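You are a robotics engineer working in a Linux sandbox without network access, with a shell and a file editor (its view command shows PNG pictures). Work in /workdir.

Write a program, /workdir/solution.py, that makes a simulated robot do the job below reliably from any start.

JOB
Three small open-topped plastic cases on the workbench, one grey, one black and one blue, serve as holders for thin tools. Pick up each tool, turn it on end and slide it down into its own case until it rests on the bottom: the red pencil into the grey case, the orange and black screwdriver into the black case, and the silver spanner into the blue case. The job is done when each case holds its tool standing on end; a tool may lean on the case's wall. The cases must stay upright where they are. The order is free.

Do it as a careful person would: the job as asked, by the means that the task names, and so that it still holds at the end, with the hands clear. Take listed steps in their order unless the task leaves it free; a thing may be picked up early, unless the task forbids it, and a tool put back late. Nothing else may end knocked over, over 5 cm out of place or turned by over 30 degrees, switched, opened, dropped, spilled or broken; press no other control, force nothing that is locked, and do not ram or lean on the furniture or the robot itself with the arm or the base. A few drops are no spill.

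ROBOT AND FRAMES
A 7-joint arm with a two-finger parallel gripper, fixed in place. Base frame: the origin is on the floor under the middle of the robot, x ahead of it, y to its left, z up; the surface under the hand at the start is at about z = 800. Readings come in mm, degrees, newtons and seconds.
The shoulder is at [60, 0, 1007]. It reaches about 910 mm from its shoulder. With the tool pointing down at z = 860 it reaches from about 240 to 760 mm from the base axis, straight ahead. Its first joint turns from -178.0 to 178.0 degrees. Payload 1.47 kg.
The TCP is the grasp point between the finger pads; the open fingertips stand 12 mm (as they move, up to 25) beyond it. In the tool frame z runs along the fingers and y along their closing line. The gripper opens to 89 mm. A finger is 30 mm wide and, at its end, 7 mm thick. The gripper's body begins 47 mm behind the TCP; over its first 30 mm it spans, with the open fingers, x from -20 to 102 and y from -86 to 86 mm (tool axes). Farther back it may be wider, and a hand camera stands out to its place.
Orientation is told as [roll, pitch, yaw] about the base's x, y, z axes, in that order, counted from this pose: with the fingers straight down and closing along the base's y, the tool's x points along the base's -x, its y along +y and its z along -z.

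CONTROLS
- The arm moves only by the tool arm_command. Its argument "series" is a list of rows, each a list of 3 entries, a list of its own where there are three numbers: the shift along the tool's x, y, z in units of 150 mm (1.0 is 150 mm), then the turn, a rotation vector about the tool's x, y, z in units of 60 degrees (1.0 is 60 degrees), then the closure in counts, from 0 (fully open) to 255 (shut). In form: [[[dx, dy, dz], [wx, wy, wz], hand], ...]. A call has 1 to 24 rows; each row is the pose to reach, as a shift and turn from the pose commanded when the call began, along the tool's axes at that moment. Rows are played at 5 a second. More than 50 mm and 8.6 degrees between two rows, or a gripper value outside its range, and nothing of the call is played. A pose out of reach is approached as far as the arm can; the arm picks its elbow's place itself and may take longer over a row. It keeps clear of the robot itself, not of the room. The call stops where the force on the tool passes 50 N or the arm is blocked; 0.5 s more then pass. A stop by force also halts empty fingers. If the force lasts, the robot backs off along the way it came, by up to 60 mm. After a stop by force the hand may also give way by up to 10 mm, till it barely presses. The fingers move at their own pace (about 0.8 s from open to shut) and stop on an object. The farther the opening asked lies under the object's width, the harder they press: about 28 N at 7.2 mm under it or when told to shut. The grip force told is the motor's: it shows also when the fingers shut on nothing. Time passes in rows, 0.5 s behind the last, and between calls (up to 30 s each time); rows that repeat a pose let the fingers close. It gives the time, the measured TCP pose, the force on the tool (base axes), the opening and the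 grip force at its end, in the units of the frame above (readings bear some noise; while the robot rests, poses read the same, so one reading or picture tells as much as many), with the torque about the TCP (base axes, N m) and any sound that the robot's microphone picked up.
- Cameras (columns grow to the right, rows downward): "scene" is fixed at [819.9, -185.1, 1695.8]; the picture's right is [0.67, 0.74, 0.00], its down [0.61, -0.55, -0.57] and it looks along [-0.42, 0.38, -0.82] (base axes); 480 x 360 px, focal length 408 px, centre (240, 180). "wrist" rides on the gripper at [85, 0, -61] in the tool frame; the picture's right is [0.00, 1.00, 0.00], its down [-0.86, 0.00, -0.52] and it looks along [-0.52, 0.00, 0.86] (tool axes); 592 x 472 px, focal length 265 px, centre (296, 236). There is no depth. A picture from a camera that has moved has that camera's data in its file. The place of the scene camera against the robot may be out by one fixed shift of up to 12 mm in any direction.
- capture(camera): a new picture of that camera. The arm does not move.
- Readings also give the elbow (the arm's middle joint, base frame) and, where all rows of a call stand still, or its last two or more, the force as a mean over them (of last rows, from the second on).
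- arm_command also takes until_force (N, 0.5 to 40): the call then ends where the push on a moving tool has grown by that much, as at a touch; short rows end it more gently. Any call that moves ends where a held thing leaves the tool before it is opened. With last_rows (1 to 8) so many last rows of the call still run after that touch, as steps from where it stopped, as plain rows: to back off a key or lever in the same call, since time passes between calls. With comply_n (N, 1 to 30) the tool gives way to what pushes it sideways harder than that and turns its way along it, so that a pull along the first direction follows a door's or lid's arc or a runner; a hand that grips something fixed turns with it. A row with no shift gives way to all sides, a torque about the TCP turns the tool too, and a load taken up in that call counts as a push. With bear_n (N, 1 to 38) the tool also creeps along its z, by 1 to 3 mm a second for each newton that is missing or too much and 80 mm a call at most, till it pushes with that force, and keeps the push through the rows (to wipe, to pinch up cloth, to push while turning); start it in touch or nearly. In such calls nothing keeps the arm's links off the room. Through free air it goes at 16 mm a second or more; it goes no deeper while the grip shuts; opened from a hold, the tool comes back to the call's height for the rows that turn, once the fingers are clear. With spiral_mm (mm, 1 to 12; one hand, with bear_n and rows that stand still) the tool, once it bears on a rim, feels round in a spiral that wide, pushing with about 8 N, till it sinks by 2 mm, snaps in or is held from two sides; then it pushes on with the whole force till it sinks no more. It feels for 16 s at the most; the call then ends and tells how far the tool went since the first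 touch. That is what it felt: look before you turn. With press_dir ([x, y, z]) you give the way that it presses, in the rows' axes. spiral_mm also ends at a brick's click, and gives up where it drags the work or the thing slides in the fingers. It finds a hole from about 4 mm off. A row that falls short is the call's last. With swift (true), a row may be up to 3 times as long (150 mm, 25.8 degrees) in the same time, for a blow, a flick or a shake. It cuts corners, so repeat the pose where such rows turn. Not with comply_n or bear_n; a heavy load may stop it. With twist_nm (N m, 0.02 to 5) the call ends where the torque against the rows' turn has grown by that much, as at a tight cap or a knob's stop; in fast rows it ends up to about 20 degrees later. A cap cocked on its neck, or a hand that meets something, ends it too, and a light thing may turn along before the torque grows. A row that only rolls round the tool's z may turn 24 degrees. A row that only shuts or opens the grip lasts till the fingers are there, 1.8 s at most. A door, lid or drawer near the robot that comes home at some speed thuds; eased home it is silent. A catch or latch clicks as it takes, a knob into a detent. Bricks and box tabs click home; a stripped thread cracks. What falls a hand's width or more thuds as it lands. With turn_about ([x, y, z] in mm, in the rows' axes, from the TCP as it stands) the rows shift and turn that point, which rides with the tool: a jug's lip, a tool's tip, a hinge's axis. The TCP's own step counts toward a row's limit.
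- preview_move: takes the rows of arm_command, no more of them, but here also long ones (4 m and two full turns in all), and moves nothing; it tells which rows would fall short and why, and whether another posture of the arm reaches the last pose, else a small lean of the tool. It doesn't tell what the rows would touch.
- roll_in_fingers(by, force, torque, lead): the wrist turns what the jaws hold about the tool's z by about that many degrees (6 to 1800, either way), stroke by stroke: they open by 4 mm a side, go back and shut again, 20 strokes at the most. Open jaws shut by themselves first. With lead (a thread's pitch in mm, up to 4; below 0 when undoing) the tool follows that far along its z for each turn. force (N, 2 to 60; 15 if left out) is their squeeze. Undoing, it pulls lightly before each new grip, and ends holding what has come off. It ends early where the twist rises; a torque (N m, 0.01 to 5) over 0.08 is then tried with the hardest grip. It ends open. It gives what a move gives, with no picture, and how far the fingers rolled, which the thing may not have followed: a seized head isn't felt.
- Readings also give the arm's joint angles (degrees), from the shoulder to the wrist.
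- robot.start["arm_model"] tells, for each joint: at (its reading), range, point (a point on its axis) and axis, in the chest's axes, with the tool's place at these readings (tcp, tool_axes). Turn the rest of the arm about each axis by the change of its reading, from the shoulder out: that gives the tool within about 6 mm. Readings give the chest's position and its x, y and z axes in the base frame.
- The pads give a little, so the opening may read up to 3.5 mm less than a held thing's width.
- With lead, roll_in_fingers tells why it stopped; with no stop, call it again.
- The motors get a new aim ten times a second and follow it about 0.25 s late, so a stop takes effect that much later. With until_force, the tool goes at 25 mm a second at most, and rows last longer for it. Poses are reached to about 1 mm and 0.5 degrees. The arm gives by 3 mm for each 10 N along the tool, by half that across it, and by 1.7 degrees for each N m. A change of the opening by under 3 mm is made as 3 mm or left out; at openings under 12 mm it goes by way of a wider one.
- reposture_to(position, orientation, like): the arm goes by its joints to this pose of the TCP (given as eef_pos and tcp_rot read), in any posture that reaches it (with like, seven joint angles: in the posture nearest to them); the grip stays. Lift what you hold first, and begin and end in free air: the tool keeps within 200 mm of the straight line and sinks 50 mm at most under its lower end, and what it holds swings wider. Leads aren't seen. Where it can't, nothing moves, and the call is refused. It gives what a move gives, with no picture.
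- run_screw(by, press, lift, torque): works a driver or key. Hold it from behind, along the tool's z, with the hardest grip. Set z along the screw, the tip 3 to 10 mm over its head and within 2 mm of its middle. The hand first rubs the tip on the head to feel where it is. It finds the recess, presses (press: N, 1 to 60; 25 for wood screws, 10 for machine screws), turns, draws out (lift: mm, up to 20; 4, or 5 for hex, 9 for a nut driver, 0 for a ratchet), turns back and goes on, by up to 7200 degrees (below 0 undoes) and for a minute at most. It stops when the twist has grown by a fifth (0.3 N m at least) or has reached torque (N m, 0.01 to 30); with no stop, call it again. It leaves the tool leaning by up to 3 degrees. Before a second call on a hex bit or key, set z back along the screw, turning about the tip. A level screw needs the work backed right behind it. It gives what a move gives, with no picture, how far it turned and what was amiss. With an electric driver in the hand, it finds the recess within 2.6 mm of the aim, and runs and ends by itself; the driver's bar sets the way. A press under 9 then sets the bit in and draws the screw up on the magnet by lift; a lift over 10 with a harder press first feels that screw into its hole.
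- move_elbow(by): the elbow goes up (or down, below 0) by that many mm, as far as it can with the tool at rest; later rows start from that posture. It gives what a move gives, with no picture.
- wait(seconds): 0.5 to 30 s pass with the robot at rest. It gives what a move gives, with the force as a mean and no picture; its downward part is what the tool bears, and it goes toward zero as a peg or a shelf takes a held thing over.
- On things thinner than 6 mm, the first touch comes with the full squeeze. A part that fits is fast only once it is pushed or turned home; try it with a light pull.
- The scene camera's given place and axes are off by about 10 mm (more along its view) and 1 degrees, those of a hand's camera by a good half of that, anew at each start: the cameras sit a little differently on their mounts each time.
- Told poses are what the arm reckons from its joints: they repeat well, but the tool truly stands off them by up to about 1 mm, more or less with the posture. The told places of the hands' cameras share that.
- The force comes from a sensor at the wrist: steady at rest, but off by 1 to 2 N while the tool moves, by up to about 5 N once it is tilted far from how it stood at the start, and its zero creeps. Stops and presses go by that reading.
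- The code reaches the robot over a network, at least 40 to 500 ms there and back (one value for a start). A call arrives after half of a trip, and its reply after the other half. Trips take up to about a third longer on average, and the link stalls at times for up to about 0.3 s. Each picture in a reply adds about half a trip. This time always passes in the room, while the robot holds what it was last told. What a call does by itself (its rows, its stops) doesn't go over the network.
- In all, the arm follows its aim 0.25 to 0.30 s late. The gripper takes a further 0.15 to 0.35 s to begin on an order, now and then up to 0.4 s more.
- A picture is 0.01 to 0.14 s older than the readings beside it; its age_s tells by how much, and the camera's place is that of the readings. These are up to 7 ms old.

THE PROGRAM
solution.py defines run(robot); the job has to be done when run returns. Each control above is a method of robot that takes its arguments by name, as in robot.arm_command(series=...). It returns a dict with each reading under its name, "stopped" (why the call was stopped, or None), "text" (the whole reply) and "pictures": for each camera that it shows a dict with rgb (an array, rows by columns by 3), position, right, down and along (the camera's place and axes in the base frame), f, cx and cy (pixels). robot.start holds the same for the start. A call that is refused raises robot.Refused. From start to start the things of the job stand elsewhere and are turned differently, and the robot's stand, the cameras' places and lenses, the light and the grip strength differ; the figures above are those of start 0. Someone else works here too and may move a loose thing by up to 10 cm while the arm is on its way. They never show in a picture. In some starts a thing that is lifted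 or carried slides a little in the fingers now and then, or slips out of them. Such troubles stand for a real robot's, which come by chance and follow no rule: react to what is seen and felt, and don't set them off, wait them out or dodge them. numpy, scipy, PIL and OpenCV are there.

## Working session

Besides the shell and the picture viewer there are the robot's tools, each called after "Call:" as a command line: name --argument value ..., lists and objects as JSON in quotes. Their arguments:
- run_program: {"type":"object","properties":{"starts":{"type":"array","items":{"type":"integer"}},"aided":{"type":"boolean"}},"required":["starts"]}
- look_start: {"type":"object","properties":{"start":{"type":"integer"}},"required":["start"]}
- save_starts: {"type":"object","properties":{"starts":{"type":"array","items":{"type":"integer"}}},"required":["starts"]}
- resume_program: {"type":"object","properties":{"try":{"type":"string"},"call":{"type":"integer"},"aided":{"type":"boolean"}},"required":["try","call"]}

Start 0 reads:
time: 0.0
eef_pos: [306.8, 315.2, 1184.8]
tcp_rot: [-0.1, -0.1, 0.1]
wrist_force: [0.0, 0.0, 0.0]
torque: [0.0, 0.0, 0.0]
gripper_width: 88.8
gripper_force: 0.1
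joint angles: [51.7, -10.7, 0.3, 92.3, -0.1, 98.4, -128.1]
elbow: [58.1, -1.7, 1305.0]
chest position: [0.1, -0.1, 1007.0]
chest axes: [[1.0, -0.0004, 0.0], [0.0004, 1.0, 0.0], [0.0, 0.0, 1.0]]
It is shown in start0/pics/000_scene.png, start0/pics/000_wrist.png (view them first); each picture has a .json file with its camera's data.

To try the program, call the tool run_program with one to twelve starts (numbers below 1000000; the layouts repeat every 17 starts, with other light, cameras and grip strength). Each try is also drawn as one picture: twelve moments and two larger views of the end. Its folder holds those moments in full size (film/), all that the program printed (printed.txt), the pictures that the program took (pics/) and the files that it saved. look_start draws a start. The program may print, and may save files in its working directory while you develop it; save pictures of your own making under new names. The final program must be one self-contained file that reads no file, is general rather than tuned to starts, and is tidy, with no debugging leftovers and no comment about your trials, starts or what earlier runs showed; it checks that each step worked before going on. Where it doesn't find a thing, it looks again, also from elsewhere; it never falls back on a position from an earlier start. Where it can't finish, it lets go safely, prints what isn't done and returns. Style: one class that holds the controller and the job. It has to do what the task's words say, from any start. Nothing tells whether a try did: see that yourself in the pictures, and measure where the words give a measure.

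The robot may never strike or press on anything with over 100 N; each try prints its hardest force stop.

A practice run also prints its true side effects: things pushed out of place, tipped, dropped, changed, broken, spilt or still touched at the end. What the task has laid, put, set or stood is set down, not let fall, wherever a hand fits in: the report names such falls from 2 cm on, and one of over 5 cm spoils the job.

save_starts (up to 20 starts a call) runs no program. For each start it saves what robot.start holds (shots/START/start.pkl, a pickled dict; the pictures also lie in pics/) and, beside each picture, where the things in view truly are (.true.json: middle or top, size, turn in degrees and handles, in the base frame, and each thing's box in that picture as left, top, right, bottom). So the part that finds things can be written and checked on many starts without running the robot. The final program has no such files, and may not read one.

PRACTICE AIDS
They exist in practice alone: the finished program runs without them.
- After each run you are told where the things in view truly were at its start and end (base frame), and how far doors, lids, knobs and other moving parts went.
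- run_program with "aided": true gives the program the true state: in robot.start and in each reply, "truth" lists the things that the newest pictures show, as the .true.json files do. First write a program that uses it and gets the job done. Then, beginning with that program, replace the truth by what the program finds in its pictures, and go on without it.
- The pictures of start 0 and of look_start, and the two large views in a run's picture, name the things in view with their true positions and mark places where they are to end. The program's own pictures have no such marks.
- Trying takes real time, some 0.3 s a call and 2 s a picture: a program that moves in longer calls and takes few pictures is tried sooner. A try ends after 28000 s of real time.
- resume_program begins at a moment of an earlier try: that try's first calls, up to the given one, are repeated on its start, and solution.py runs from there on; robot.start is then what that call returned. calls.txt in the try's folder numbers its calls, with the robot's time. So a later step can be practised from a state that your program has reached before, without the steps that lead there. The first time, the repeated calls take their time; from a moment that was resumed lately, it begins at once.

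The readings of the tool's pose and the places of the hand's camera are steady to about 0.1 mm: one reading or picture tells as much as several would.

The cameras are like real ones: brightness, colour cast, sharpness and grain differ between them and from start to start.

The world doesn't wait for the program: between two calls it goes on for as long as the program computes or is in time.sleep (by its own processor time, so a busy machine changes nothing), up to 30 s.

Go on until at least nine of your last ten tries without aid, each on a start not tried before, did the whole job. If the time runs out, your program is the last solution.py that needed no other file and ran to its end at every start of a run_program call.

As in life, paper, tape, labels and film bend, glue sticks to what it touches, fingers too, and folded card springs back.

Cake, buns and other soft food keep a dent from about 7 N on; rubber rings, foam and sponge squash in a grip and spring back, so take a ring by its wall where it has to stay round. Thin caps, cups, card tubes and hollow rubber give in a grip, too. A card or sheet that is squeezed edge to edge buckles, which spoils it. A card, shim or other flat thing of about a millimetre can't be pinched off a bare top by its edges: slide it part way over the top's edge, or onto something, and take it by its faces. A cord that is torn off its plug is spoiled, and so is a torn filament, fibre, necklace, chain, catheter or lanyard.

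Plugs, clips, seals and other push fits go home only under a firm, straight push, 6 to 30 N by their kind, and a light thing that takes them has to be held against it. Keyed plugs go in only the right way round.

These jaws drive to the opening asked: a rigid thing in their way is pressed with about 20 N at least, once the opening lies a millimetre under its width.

```bash
cd /workdir; ls -laR . | head -50; cat start0/pics/*.json; nproc; python3 -c "import cv2, scipy, numpy; print(cv2.__version__, scipy.__version__, numpy.__version__)"
```

```text
.:
total 16
drwxr-xr-x  4 agent agent 4096 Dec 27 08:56 .
drwxr-xr-x 22 root  root  4096 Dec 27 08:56 ..
drwxr-xr-x  2 agent agent 4096 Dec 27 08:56 pics
drwxr-xr-x  3 agent agent 4096 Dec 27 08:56 start0

./pics:
total 8
drwxr-xr-x 2 agent agent 4096 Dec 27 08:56 .
drwxr-xr-x 4 agent agent 4096 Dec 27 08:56 ..

./start0:
total 12
drwxr-xr-x 3 agent agent 4096 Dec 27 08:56 .
drwxr-xr-x 4 agent agent 4096 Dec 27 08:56 ..
drwxr-xr-x 2 agent agent 4096 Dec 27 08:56 pics

./start0/pics:
total 708
drwxr-xr-x 2 agent agent   4096 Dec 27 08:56 .
drwxr-xr-x 3 agent agent   4096 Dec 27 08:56 ..
-rw-r--r-- 1 agent agent    194 Jan  1  1970 000_scene.json
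-rw-r--r-- 1 agent agent 309374 Jan  1  1970 000_scene.png
-rw-r--r-- 1 agent agent    194 Jan  1  1970 000_wrist.json
-rw-r--r-- 1 agent agent 393367 Jan  1  1970 000_wrist.png
{"position": [819.9, -185.1, 1695.8], "right": [0.6698, 0.7426, 0.0], "down": [0.6124, -0.5524, -0.5656], "along": [-0.42, 0.3788, -0.8247], "f": 408.4, "cx": 240.0, "cy": 180.0, "age_s": 0.093}{"position": [221.0, 315.6, 1245.3], "right": [-0.0017, 1.0, -0.0025], "down": [0.8551, 0.0027, 0.5185], "along": [0.5185, -0.0013, -0.8551], "f": 265.2, "cx": 296.0, "cy": 236.0, "age_s": 0.03}2
4.12.0 1.16.1 2.3.5
```

View /workdir/start0/pics/000_scene.png

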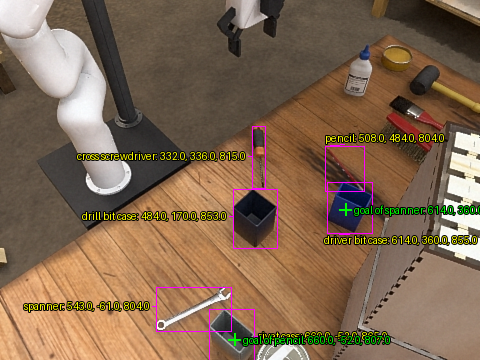

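View /workdir/start0/pics/000_wrist.png

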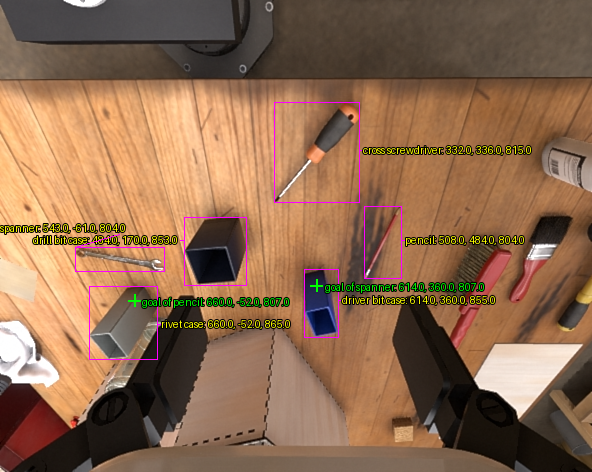

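Call:
save_starts --starts '[0,1,2,3,4,5,6,7,8,9,10,11,12,13,14,15,16]'

```text
shots/0: start.pkl, pics/000_scene.true.json, pics/000_wrist.true.json
shots/1: start.pkl, pics/000_scene.true.json, pics/000_wrist.true.json
shots/2: start.pkl, pics/000_scene.true.json, pics/000_wrist.true.json
shots/3: start.pkl, pics/000_scene.true.json, pics/000_wrist.true.json
shots/4: start.pkl, pics/000_scene.true.json, pics/000_wrist.true.json
shots/5: start.pkl, pics/000_scene.true.json, pics/000_wrist.true.json
shots/6: start.pkl, pics/000_scene.true.json, pics/000_wrist.true.json
shots/7: start.pkl, pics/000_scene.true.json, pics/000_wrist.true.json
shots/8: start.pkl, pics/000_scene.true.json, pics/000_wrist.true.json
shots/9: start.pkl, pics/000_scene.true.json, pics/000_wrist.true.json
shots/10: start.pkl, pics/000_scene.true.json, pics/000_wrist.true.json
shots/11: start.pkl, pics/000_scene.true.json, pics/000_wrist.true.json
shots/12: start.pkl, pics/000_scene.true.json, pics/000_wrist.true.json
shots/13: start.pkl, pics/000_scene.true.json, pics/000_wrist.true.json
shots/14: start.pkl, pics/000_scene.true.json, pics/000_wrist.true.json
shots/15: start.pkl, pics/000_scene.true.json, pics/000_wrist.true.json
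shots/16: start.pkl, pics/000_scene.true.json, pics/000_wrist.true.json
```

```bash
cd /workdir; ls -R shots/0; cat shots/0/pics/000_wrist.true.json; echo; cat shots/0/pics/000_scene.true.json; python3 -c "
import pickle
d=pickle.load(open('shots/0/start.pkl','rb'))
for k,v in d.items():
    if k=='pictures':
        for c,p in v.items(): print(c,{a:(b if a!='rgb' else b.shape) for a,b in p.items()})
    else: print(k,v)
"
```

```text
shots/0:
pics
start.pkl

shots/0/pics:
000_scene.json
000_scene.png
000_scene.true.json
000_wrist.json
000_wrist.png
000_wrist.true.json
{"time_s": 0.0, "things": [{"name": "pencil", "centre": [508.0, 484.0, 804.0], "size": [172.0, 8.0, 8.0], "yaw": 166.0, "tilt": 0, "foot_top_z": [800.0, 808.0], "box": [364, 206, 401, 278]}, {"name": "rivet case", "centre": [660.0, -52.0, 865.0], "size": [44.0, 75.0, 131.0], "yaw": -81.0, "tilt": 0, "foot_top_z": [800.0, 931.0], "box": [89, 286, 157, 359]}, {"name": "cross screwdriver", "centre": [332.0, 336.0, 815.0], "size": [204.0, 34.0, 31.0], "yaw": -38.0, "tilt": 0, "foot_top_z": [800.0, 831.0], "handles": [[288.0, 371.0, 815.0]], "box": [274, 102, 359, 202]}, {"name": "drill bit case", "centre": [484.0, 170.0, 853.0], "size": [71.0, 75.0, 106.0], "yaw": -84.0, "tilt": 0, "foot_top_z": [800.0, 906.0], "box": [184, 217, 246, 285]}, {"name": "spanner", "centre": [543.0, -61.0, 804.0], "size": [174.0, 30.0, 9.0], "yaw": 77.0, "tilt": 1, "foot_top_z": [798.0, 809.0], "handles": [[544.0, -61.0, 804.0]], "box": [75, 247, 164, 271]}, {"name": "driver bit case", "centre": [614.0, 360.0, 855.0], "size": [47.0, 75.0, 111.0], "yaw": -73.0, "tilt": 0, "foot_top_z": [800.0, 911.0], "box": [304, 269, 338, 337]}]}
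{"time_s": 0.0, "things": [{"name": "pencil", "centre": [508.0, 484.0, 804.0], "size": [172.0, 8.0, 8.0], "yaw": 166.0, "tilt": 0, "foot_top_z": [800.0, 808.0], "box": [325, 146, 364, 191]}, {"name": "rivet case", "centre": [660.0, -52.0, 865.0], "size": [44.0, 75.0, 131.0], "yaw": -81.0, "tilt": 0, "foot_top_z": [800.0, 931.0], "box": [209, 309, 254, 360]}, {"name": "cross screwdriver", "centre": [332.0, 336.0, 815.0], "size": [204.0, 34.0, 31.0], "yaw": -38.0, "tilt": 0, "foot_top_z": [800.0, 831.0], "handles": [[288.0, 371.0, 815.0]], "box": [252, 126, 265, 188]}, {"name": "drill bit case", "centre": [484.0, 170.0, 853.0], "size": [71.0, 75.0, 106.0], "yaw": -84.0, "tilt": 0, "foot_top_z": [800.0, 906.0], "box": [233, 189, 277, 248]}, {"name": "spanner", "centre": [543.0, -61.0, 804.0], "size": [174.0, 30.0, 9.0], "yaw": 77.0, "tilt": 1, "foot_top_z": [798.0, 809.0], "handles": [[544.0, -61.0, 804.0]], "box": [156, 287, 231, 331]}, {"name": "driver bit case", "centre": [614.0, 360.0, 855.0], "size": [47.0, 75.0, 111.0], "yaw": -73.0, "tilt": 0, "foot_top_z": [800.0, 911.0], "box": [327, 182, 372, 233]}]}stopped None
text time: 0.0
eef_pos: [306.8, 315.2, 1184.8]
tcp_rot: [-0.1, -0.1, 0.1]
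wrist_force: [0.0, 0.0, 0.0]
torque: [0.0, 0.0, 0.0]
gripper_width: 88.8
gripper_force: 0.1
joint angles: [51.7, -10.7, 0.3, 92.3, -0.1, 98.4, -128.1]
elbow: [58.1, -1.7, 1305.0]
chest position: [0.1, -0.1, 1007.0]
chest axes: [[1.0, -0.0004, 0.0], [0.0004, 1.0, 0.0], [0.0, 0.0, 1.0]]
time 0.0
eef_pos [306.8, 315.2, 1184.8]
tcp_rot [-0.1, -0.1, 0.1]
wrist_force [0.0, 0.0, 0.0]
torque [0.0, 0.0, 0.0]
gripper_width 88.8
gripper_force 0.1
joint angles [51.7, -10.7, 0.3, 92.3, -0.1, 98.4, -128.1]
elbow [58.1, -1.7, 1305.0]
chest position [0.1, -0.1, 1007.0]
chest axes [[1.0, -0.0004, 0.0], [0.0004, 1.0, 0.0], [0.0, 0.0, 1.0]]
scene {'position': array([ 819.9, -185.1, 1695.8]), 'right': array([0.6698, 0.7426, 0.    ]), 'down': array([ 0.6124, -0.5524, -0.5656]), 'along': array([-0.42  ,  0.3788, -0.8247]), 'f': 408.4, 'cx': 240.0, 'cy': 180.0, 'age_s': 0.093, 'rgb': (360, 480, 3)}
wrist {'position': array([ 221. ,  315.6, 1245.3]), 'right': array([-0.0017,  1.    , -0.0025]), 'down': array([0.8551, 0.0027, 0.5185]), 'along': array([ 0.5185, -0.0013, -0.8551]), 'f': 265.2, 'cx': 296.0, 'cy': 236.0, 'age_s': 0.03, 'rgb': (472, 592, 3)}
arm_model {'at': [51.74, -10.72, 0.25, 92.28, -0.06, 98.45, -128.11], 'range': [[-175.0, 175.0], [-116.0, 118.0], [-175.0, 175.0], [-3.0, 181.0], [-175.0, 175.0], [-95.0, 178.0], [-175.0, 175.0]], 'point': [[60.0, 0.0, 0.0], [60.0, 0.0, 0.0], [26.3, -42.8, 287.9], [58.0, -2.1, 297.7], [259.6, 255.9, 424.5], [259.6, 255.9, 424.5], [306.5, 315.6, 327.5]], 'axis': [[0.0, 0.0, 1.0], [-0.7852, 0.6193, 0.0], [-0.1151, -0.146, 0.9826], [-0.7879, 0.6158, -0.0008], [0.6091, 0.7794, 0.1466], [-0.7878, 0.616, -0.0018], [0.0012, -0.0013, -1.0]], 'slides': [False, False, False, False, False, False, False], 'tcp': [306.7, 315.4, 177.7], 'tool_axes': [[-1.0, -0.0015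, -0.0012], [-0.0015, 1.0, -0.0013], [0.0012, -0.0013, -1.0]]}
```

```bash
cd /workdir; python3 -c "
import pickle,json
for s in range(17):
    d=pickle.load(open(f'shots/{s}/start.pkl','rb'))
    print(s,d['eef_pos'],d['tcp_rot'],d['joint angles'],d['chest position'], d['scene']['position'], d['scene']['f'], d['wrist']['f'])
    th={}
    for c in ('scene','wrist'):
        for t in json.load(open(f'shots/{s}/pics/000_{c}.true.json'))['things']:
            th.setdefault(t['name'],[t,[]])[1].append(c[0])
    for n in sorted(th):
        t=th[n][0]
        print('   ',n,t['centre'],t['size'],t['yaw'],t['tilt'],t['foot_top_z'],t.get('handles'),th[n][1])
"
```

```text
Traceback (most recent call last):
  File "<string>", line 5, in <module>
    print(s,d['eef_pos'],d['tcp_rot'],d['joint angles'],d['chest position'], d['scene']['position'], d['scene']['f'], d['wrist']['f'])
                                                                             ~^^^^^^^^^
KeyError: 'scene'
```

```bash
cd /workdir; mkdir -p view; python3 -c "
from PIL import Image
import pickle
for k in range(0,17,6):
    im=Image.new('RGB',(592*3,472*2))
    for i in range(6):
        s=k+i
        if s>16: break
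        d=pickle.load(open(f'shots/{s}/start.pkl','rb'))
        im.paste(Image.fromarray(d['wrist']['rgb']),(592*(i%3),472*(i//3)))
    im.save(f'view/w{k}.png')
for k in range(0,17,9):
    im=Image.new('RGB',(480*3,360*3))
    for i in range(9):
        s=k+i
        if s>16: break
        d=pickle.load(open(f'shots/{s}/start.pkl','rb'))
        im.paste(Image.fromarray(d['scene']['rgb']),(480*(i%3),360*(i//3)))
    im.save(f'view/s{k}.png')
"
```

```text
Traceback (most recent call last):
  File "<string>", line 10, in <module>
    im.paste(Image.fromarray(d['wrist']['rgb']),(592*(i%3),472*(i//3)))
                             ~^^^^^^^^^
KeyError: 'wrist'
```

```bash
cd /workdir; python3 -c "
import pickle,json
for s in range(17):
    d=pickle.load(open(f'shots/{s}/start.pkl','rb'));P=d['pictures']
    print(s,d['eef_pos'],d['tcp_rot'],d['joint angles'],d['chest position'], P['scene']['position'], P['scene']['f'], P['wrist']['f'])
    th={}
    for c in ('scene','wrist'):
        for t in json.load(open(f'shots/{s}/pics/000_{c}.true.json'))['things']:
            th.setdefault(t['name'],[t,[]])[1].append(c[0])
    for n in sorted(th):
        t=th[n][0]
        print('   ',n,t['centre'],t['size'],t['yaw'],t['tilt'],t['foot_top_z'],t.get('handles'),th[n][1])
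"
python3 -c "
from PIL import Image
import pickle
for k in range(0,17,6):
    im=Image.new('RGB',(592*3,472*2))
    for i in range(6):
        s=k+i
        if s>16: break
        d=pickle.load(open(f'shots/{s}/start.pkl','rb'))['pictures']
        im.paste(Image.fromarray(d['wrist']['rgb']),(592*(i%3),472*(i//3)))
    im.save(f'view/w{k}.png')
for k in range(0,17,9):
    im=Image.new('RGB',(480*3,360*3))
    for i in range(9):
        s=k+i
        if s>16: break
        d=pickle.load(open(f'shots/{s}/start.pkl','rb'))['pictures']
        im.paste(Image.fromarray(d['scene']['rgb']),(480*(i%3),360*(i//3)))
    im.save(f'view/s{k}.png')
"
```

```text
0 [306.8, 315.2, 1184.8] [-0.1, -0.1, 0.1] [51.7, -10.7, 0.3, 92.3, -0.1, 98.4, -128.1] [0.1, -0.1, 1007.0] [ 819.9 -185.1 1695.8] 408.4 265.2
    cross screwdriver [332.0, 336.0, 815.0] [204.0, 34.0, 31.0] -38.0 0 [800.0, 831.0] [[288.0, 371.0, 815.0]] ['s', 'w']
    drill bit case [484.0, 170.0, 853.0] [71.0, 75.0, 106.0] -84.0 0 [800.0, 906.0] None ['s', 'w']
    driver bit case [614.0, 360.0, 855.0] [47.0, 75.0, 111.0] -73.0 0 [800.0, 911.0] None ['s', 'w']
    pencil [508.0, 484.0, 804.0] [172.0, 8.0, 8.0] 166.0 0 [800.0, 808.0] None ['s', 'w']
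    rivet case [660.0, -52.0, 865.0] [44.0, 75.0, 131.0] -81.0 0 [800.0, 931.0] None ['s', 'w']
    spanner [543.0, -61.0, 804.0] [174.0, 30.0, 9.0] 77.0 1 [798.0, 809.0] [[544.0, -61.0, 804.0]] ['s', 'w']
1 [346.7, 157.4, 1153.6] [0.0, 0.0, 0.1] [66.7, -30.5, -25.3, 110.8, -12.6, 97.0, -137.0] [-0.1, 0.1, 1007.2] [-337.8  461.2 1899.4] 484.2 265.2
    cross screwdriver [503.0, 472.0, 815.0] [204.0, 34.0, 31.0] 24.0 0 [800.0, 831.0] [[452.0, 450.0, 815.0]] ['s', 'w']
    drill bit case [356.0, 605.0, 853.0] [71.0, 75.0, 106.0] 37.0 0 [800.0, 906.0] None ['s', 'w']
    driver bit case [549.0, 663.0, 855.0] [47.0, 75.0, 111.0] -129.0 0 [800.0, 911.0] None ['s', 'w']
    pencil [221.0, 506.0, 804.0] [172.0, 8.0, 8.0] -90.0 0 [800.0, 808.0] None ['s', 'w']
    rivet case [713.0, 418.0, 865.0] [44.0, 75.0, 131.0] -155.0 0 [800.0, 931.0] None ['s', 'w']
    spanner [590.0, 287.0, 804.0] [174.0, 30.0, 9.0] 102.0 1 [798.0, 809.0] [[591.0, 287.0, 804.0]] ['s', 'w']
2 [249.9, 301.2, 1243.4] [0.0, 0.0, 0.1] [55.6, -13.6, 1.6, 84.3, 0.4, 109.3, -122.7] [0.2, 0.1, 1007.2] [ 780.6  266.  1681.6] 431.6 265.2
    cross screwdriver [247.0, 389.0, 815.0] [204.0, 34.0, 31.0] -127.0 0 [800.0, 831.0] [[281.0, 434.0, 815.0]] ['s', 'w']
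    drill bit case [321.0, 696.0, 853.0] [71.0, 75.0, 106.0] 93.0 0 [800.0, 906.0] None ['s', 'w']
    driver bit case [363.0, 530.0, 855.0] [47.0, 75.0, 111.0] 133.0 0 [800.0, 911.0] None ['s', 'w']
    pencil [160.0, 552.0, 804.0] [172.0, 8.0, 8.0] -10.0 0 [800.0, 808.0] None ['s', 'w']
    rivet case [601.0, 455.0, 865.0] [44.0, 75.0, 131.0] -153.0 0 [800.0, 931.0] None ['s', 'w']
    spanner [469.0, 284.0, 804.0] [174.0, 30.0, 9.0] 118.0 1 [798.0, 809.0] [[470.0, 285.0, 804.0]] ['s', 'w']
3 [293.8, 127.4, 1178.0] [0.0, 0.0, -0.1] [58.6, -38.2, -16.5, 112.9, -10.4, 103.9, -137.0] [-0.1, 0.0, 1007.1] [ 738.5  388.1 1609.2] 363.9 265.2
    cross screwdriver [379.0, 94.0, 815.0] [204.0, 34.0, 31.0] -108.0 0 [800.0, 831.0] [[396.0, 148.0, 815.0]] ['s', 'w']
    drill bit case [618.0, 110.0, 853.0] [71.0, 75.0, 106.0] 68.0 0 [800.0, 906.0] None ['s', 'w']
    driver bit case [509.0, -135.0, 855.0] [47.0, 75.0, 111.0] -71.0 0 [800.0, 911.0] None ['s', 'w']
    glue bottle [280.0, 400.0, 887.0] [66.0, 42.0, 175.0] -150.0 0 [800.0, 975.0] None ['s', 'w']
    pencil [493.0, 101.0, 804.0] [172.0, 8.0, 8.0] -103.0 0 [800.0, 808.0] None ['s', 'w']
    rivet case [618.0, -333.0, 865.0] [44.0, 75.0, 131.0] -26.0 0 [800.0, 931.0] None ['s', 'w']
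    spanner [338.0, -407.0, 804.0] [174.0, 30.0, 9.0] -32.0 1 [798.0, 809.0] [[338.0, -408.0, 804.0]] ['s', 'w']
4 [16.3, 375.0, 1233.0] [0.0, 0.1, 0.2] [95.8, -10.8, 0.7, 83.6, 0.2, 107.1, -83.7] [-0.1, 0.0, 1007.0] [ 304.3  945.2 1711.1] 372.6 265.2
    cross screwdriver [539.0, 267.0, 815.0] [204.0, 34.0, 31.0] 50.0 0 [800.0, 831.0] [[502.0, 224.0, 815.0]] ['s', 'w']
    drill bit case [494.0, 697.0, 853.0] [71.0, 75.0, 106.0] 170.0 0 [800.0, 906.0] None ['s', 'w']
    driver bit case [680.0, 381.0, 855.0] [47.0, 75.0, 111.0] -46.0 0 [800.0, 911.0] None ['s', 'w']
    pencil [293.0, 530.0, 804.0] [172.0, 8.0, 8.0] 48.0 0 [800.0, 808.0] None ['s', 'w']
    rivet case [573.0, 573.0, 865.0] [44.0, 75.0, 131.0] -141.0 0 [800.0, 931.0] None ['s', 'w']
    spanner [556.0, 404.0, 804.0] [174.0, 30.0, 9.0] -115.0 1 [798.0, 809.0] [[555.0, 404.0, 804.0]] ['s', 'w']
5 [307.1, 91.6, 1161.4] [0.0, 0.0, 0.0] [65.0, -43.5, -23.5, 116.4, -16.5, 104.1, -136.7] [0.1, 0.1, 1007.2] [ 757.8  -97.2 1470.9] 393.5 265.2
    cross screwdriver [287.0, 460.0, 815.0] [204.0, 34.0, 31.0] -166.0 0 [800.0, 831.0] [[342.0, 473.0, 815.0]] ['s', 'w']
    drill bit case [300.0, 815.0, 853.0] [71.0, 75.0, 106.0] -25.0 0 [800.0, 906.0] None ['s', 'w']
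    driver bit case [598.0, 625.0, 855.0] [47.0, 75.0, 111.0] 75.0 0 [800.0, 911.0] None ['s', 'w']
    pencil [130.0, 648.0, 804.0] [172.0, 8.0, 8.0] 22.0 0 [800.0, 808.0] None ['s', 'w']
    rivet case [568.0, 388.0, 865.0] [44.0, 75.0, 131.0] 158.0 0 [800.0, 931.0] None ['s', 'w']
    spanner [425.0, 326.0, 804.0] [174.0, 30.0, 9.0] 15.0 1 [798.0, 809.0] [[426.0, 326.0, 804.0]] ['s', 'w']
6 [377.5, 105.0, 1233.1] [0.1, 0.0, 0.0] [85.7, -30.1, -40.3, 89.7, -20.5, 112.6, -138.8] [0.0, -0.1, 1007.1] [-356.5  291.7 1508.7] 346.8 265.2
    cross screwdriver [288.0, 390.0, 815.0] [204.0, 34.0, 31.0] -171.0 0 [800.0, 831.0] [[343.0, 399.0, 815.0]] ['s', 'w']
    drill bit case [229.0, 658.0, 853.0] [71.0, 75.0, 106.0] 154.0 0 [800.0, 906.0] None ['s', 'w']
    driver bit case [398.0, 504.0, 855.0] [47.0, 75.0, 111.0] -161.0 0 [800.0, 911.0] None ['s', 'w']
    pencil [81.0, 512.0, 804.0] [172.0, 8.0, 8.0] -98.0 0 [800.0, 808.0] None ['s', 'w']
    rivet case [639.0, 426.0, 865.0] [44.0, 75.0, 131.0] 11.0 0 [800.0, 931.0] None ['s', 'w']
    spanner [527.0, 169.0, 804.0] [174.0, 30.0, 9.0] 177.0 1 [798.0, 809.0] [[526.0, 170.0, 804.0]] ['s', 'w']
7 [384.0, 176.1, 1220.2] [0.0, 0.0, 0.0] [76.1, -18.1, -35.1, 88.6, -10.8, 106.0, -140.7] [-0.1, 0.1, 1007.1] [ 342.4 -598.3 1689.8] 330.4 265.2
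    cross screwdriver [512.0, 31.0, 815.0] [204.0, 34.0, 31.0] -88.0 0 [800.0, 831.0] [[510.0, 87.0, 815.0]] ['s', 'w']
    drill bit case [692.0, -35.0, 853.0] [71.0, 75.0, 106.0] -42.0 0 [800.0, 906.0] None ['s', 'w']
    driver bit case [592.0, 183.0, 855.0] [47.0, 75.0, 111.0] 97.0 0 [800.0, 911.0] None ['s', 'w']
    pencil [409.0, 212.0, 804.0] [172.0, 8.0, 8.0] 165.0 0 [800.0, 808.0] None ['s', 'w']
    rivet case [647.0, -316.0, 865.0] [44.0, 75.0, 131.0] -121.0 0 [800.0, 931.0] None ['s', 'w']
    spanner [427.0, -323.0, 804.0] [174.0, 30.0, 9.0] 42.0 1 [798.0, 809.0] [[428.0, -323.0, 804.0]] ['s', 'w']
8 [294.8, 124.4, 1215.5] [0.1, 0.1, 0.0] [62.2, -35.3, -18.1, 103.8, -10.9, 109.8, -136.5] [-0.0, -0.2, 1006.9] [ 584.4 -545.8 1555. ] 396.8 265.2
    cross screwdriver [383.0, 153.0, 815.0] [204.0, 34.0, 31.0] 40.0 0 [800.0, 831.0] [[340.0, 116.0, 815.0]] ['s', 'w']
    drill bit case [642.0, 320.0, 853.0] [71.0, 75.0, 106.0] 12.0 0 [800.0, 906.0] None ['s', 'w']
    driver bit case [581.0, 183.0, 855.0] [47.0, 75.0, 111.0] -121.0 0 [800.0, 911.0] None ['s', 'w']
    pencil [334.0, 336.0, 804.0] [172.0, 8.0, 8.0] -56.0 0 [800.0, 808.0] None ['s', 'w']
    rivet case [650.0, -153.0, 865.0] [44.0, 75.0, 131.0] -35.0 0 [800.0, 931.0] None ['s', 'w']
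    spanner [528.0, -19.0, 804.0] [174.0, 30.0, 9.0] -76.0 1 [798.0, 809.0] [[528.0, -20.0, 804.0]] ['s', 'w']
9 [291.5, 359.5, 1175.7] [0.0, 0.0, 0.0] [56.3, -6.1, 0.8, 89.1, 0.1, 97.0, -122.9] [0.1, -0.1, 1007.1] [ 167.6  809.7 1534.6] 372.5 265.2
    cross screwdriver [431.0, 285.0, 815.0] [204.0, 34.0, 31.0] -130.0 0 [800.0, 831.0] [[467.0, 328.0, 815.0]] ['s', 'w']
    drill bit case [619.0, 530.0, 853.0] [71.0, 75.0, 106.0] -81.0 0 [800.0, 906.0] None ['s', 'w']
    driver bit case [701.0, 359.0, 855.0] [47.0, 75.0, 111.0] 69.0 0 [800.0, 911.0] None ['s', 'w']
    pencil [351.0, 408.0, 804.0] [172.0, 8.0, 8.0] 81.0 0 [800.0, 808.0] None ['s', 'w']
    rivet case [795.0, 284.0, 865.0] [44.0, 75.0, 131.0] 94.0 0 [800.0, 931.0] None ['s', 'w']
    spanner [573.0, 277.0, 804.0] [174.0, 30.0, 9.0] -100.0 1 [798.0, 809.0] [[572.0, 277.0, 804.0]] ['s', 'w']
10 [455.9, 56.5, 1196.2] [0.0, 0.0, 0.0] [86.8, -24.7, -56.2, 88.5, -21.1, 104.8, -152.5] [0.0, 0.1, 1007.1] [  46.1  656.1 1692.1] 409.7 265.2
    cross screwdriver [343.0, 303.0, 815.0] [204.0, 34.0, 31.0] 167.0 0 [800.0, 831.0] [[398.0, 291.0, 815.0]] ['s', 'w']
    drill bit case [472.0, 634.0, 853.0] [71.0, 75.0, 106.0] -61.0 0 [800.0, 906.0] None ['s', 'w']
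    driver bit case [389.0, 557.0, 855.0] [47.0, 75.0, 111.0] 55.0 0 [800.0, 911.0] None ['s', 'w']
    pencil [308.0, 451.0, 804.0] [172.0, 8.0, 8.0] -125.0 0 [800.0, 808.0] None ['s', 'w']
    rivet case [769.0, 375.0, 865.0] [44.0, 75.0, 131.0] 68.0 0 [800.0, 931.0] None ['s', 'w']
    spanner [556.0, 387.0, 804.0] [174.0, 30.0, 9.0] -80.0 1 [798.0, 809.0] [[556.0, 386.0, 804.0]] ['s', 'w']
11 [300.5, 111.8, 1220.6] [0.0, 0.0, 0.0] [62.2, -35.4, -19.5, 102.6, -11.9, 110.9, -138.1] [0.0, 0.1, 1007.1] [ 503.5 -438.5 1629.8] 389.1 265.2
    cross screwdriver [426.0, 101.0, 815.0] [204.0, 34.0, 31.0] -92.0 0 [800.0, 831.0] [[428.0, 157.0, 815.0]] ['s', 'w']
    drill bit case [572.0, 121.0, 853.0] [71.0, 75.0, 106.0] -154.0 0 [800.0, 906.0] None ['s', 'w']
    driver bit case [670.0, 300.0, 855.0] [47.0, 75.0, 111.0] -71.0 0 [800.0, 911.0] None ['s', 'w']
    pencil [498.0, 320.0, 804.0] [172.0, 8.0, 8.0] -119.0 0 [800.0, 808.0] None ['s', 'w']
    rivet case [701.0, -96.0, 865.0] [44.0, 75.0, 131.0] 148.0 0 [800.0, 931.0] None ['s', 'w']
    spanner [529.0, -47.0, 804.0] [174.0, 30.0, 9.0] -94.0 1 [798.0, 809.0] [[528.0, -48.0, 804.0]] ['s', 'w']
12 [436.3, 258.2, 1181.9] [0.0, 0.0, 0.0] [34.0, 0.2, 0.4, 81.0, 0.0, 98.8, -145.6] [0.1, 0.0, 1007.1] [ 848.8  -17.5 1650.8] 422.5 265.2
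    cross screwdriver [562.0, 312.0, 815.0] [204.0, 34.0, 31.0] -25.0 0 [800.0, 831.0] [[511.0, 336.0, 815.0]] ['s', 'w']
    drill bit case [486.0, 480.0, 853.0] [71.0, 75.0, 106.0] -35.0 0 [800.0, 906.0] None ['s', 'w']
    driver bit case [626.0, 442.0, 855.0] [47.0, 75.0, 111.0] 95.0 0 [800.0, 911.0] None ['s', 'w']
    pencil [333.0, 506.0, 804.0] [172.0, 8.0, 8.0] 70.0 0 [800.0, 808.0] None ['s', 'w']
    rivet case [664.0, 195.0, 865.0] [44.0, 75.0, 131.0] -140.0 0 [800.0, 931.0] None ['s', 'w']
    spanner [532.0, 123.0, 804.0] [174.0, 30.0, 9.0] 142.0 1 [798.0, 809.0] [[532.0, 124.0, 804.0]] ['s', 'w']
13 [312.0, 247.4, 1222.8] [0.0, 0.0, 0.0] [44.3, -16.4, 0.2, 90.8, 0.0, 105.6, -135.5] [0.1, 0.0, 1007.1] [ -74.9  861.2 1564.2] 324.1 265.2
    cross screwdriver [412.0, 414.0, 815.0] [204.0, 34.0, 31.0] -25.0 0 [800.0, 831.0] [[360.0, 438.0, 815.0]] ['s', 'w']
    drill bit case [421.0, 751.0, 853.0] [71.0, 75.0, 106.0] -166.0 0 [800.0, 906.0] None ['s', 'w']
    driver bit case [474.0, 539.0, 855.0] [47.0, 75.0, 111.0] -29.0 0 [800.0, 911.0] None ['s', 'w']
    pencil [210.0, 620.0, 804.0] [172.0, 8.0, 8.0] -15.0 0 [800.0, 808.0] None ['s', 'w']
    rivet case [634.0, 338.0, 865.0] [44.0, 75.0, 131.0] -28.0 0 [800.0, 931.0] None ['s', 'w']
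    spanner [482.0, 271.0, 804.0] [174.0, 30.0, 9.0] -121.0 1 [798.0, 809.0] [[481.0, 271.0, 804.0]] ['s', 'w']
14 [183.7, 366.4, 1215.8] [0.1, 0.0, 0.2] [70.6, -10.8, 0.6, 86.9, 0.1, 103.9, -109.0] [0.0, -0.1, 1006.9] [ 576.9  -43.1 1663.1] 419.3 265.2
    cross screwdriver [276.0, 498.0, 815.0] [204.0, 34.0, 31.0] -52.0 0 [800.0, 831.0] [[241.0, 543.0, 815.0]] ['s', 'w']
    drill bit case [418.0, 572.0, 853.0] [71.0, 75.0, 106.0] -124.0 0 [800.0, 906.0] None ['s', 'w']
    driver bit case [708.0, 541.0, 855.0] [47.0, 75.0, 111.0] -128.0 0 [800.0, 911.0] None ['s', 'w']
    pencil [269.0, 624.0, 804.0] [172.0, 8.0, 8.0] 128.0 0 [800.0, 808.0] None ['s', 'w']
    rivet case [725.0, 416.0, 865.0] [44.0, 75.0, 131.0] 156.0 0 [800.0, 931.0] None ['s', 'w']
    spanner [487.0, 349.0, 804.0] [174.0, 30.0, 9.0] 165.0 1 [798.0, 809.0] [[487.0, 349.0, 804.0]] ['s', 'w']
15 [399.2, 297.0, 1154.8] [0.0, 0.0, 0.0] [40.4, -2.8, 0.8, 89.1, 0.0, 93.6, -138.8] [0.1, -0.0, 1007.1] [  85.2 1029.7 1468.7] 348.4 265.2
    cross screwdriver [390.0, 413.0, 815.0] [204.0, 34.0, 31.0] -148.0 0 [800.0, 831.0] [[438.0, 443.0, 815.0]] ['s', 'w']
    drill bit case [409.0, 726.0, 853.0] [71.0, 75.0, 106.0] 89.0 0 [800.0, 906.0] None ['s', 'w']
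    driver bit case [528.0, 629.0, 855.0] [47.0, 75.0, 111.0] 178.0 0 [800.0, 911.0] None ['s', 'w']
    pencil [278.0, 622.0, 804.0] [172.0, 8.0, 8.0] 22.0 0 [800.0, 808.0] None ['s', 'w']
    rivet case [713.0, 354.0, 865.0] [44.0, 75.0, 131.0] 96.0 0 [800.0, 931.0] None ['s', 'w']
    spanner [577.0, 357.0, 804.0] [174.0, 30.0, 9.0] 123.0 1 [798.0, 809.0] [[577.0, 357.0, 804.0]] ['s', 'w']
16 [325.6, -218.5, 1223.4] [0.3, -0.3, -0.3] [-34.1, -18.0, -4.1, 92.1, -0.9, 105.8, 142.0] [-0.2, -0.0, 1007.1] [  60.7 -841.  1512.8] 333.5 265.2
    cross screwdriver [352.0, -388.0, 815.0] [204.0, 34.0, 31.0] -175.0 0 [800.0, 831.0] [[408.0, -383.0, 815.0]] ['s', 'w']
    drill bit case [718.0, -147.0, 853.0] [71.0, 75.0, 106.0] -169.0 0 [800.0, 906.0] None ['s', 'w']
    driver bit case [560.0, -278.0, 855.0] [47.0, 75.0, 111.0] 96.0 0 [800.0, 911.0] None ['s', 'w']
    pencil [397.0, -175.0, 804.0] [172.0, 8.0, 8.0] -176.0 0 [800.0, 808.0] None ['s', 'w']
    rivet case [525.0, -512.0, 865.0] [44.0, 75.0, 131.0] 175.0 0 [800.0, 931.0] None ['s', 'w']
    spanner [372.0, -523.0, 804.0] [174.0, 30.0, 9.0] -137.0 1 [798.0, 809.0] [[371.0, -523.0, 804.0]] ['s', 'w']
```

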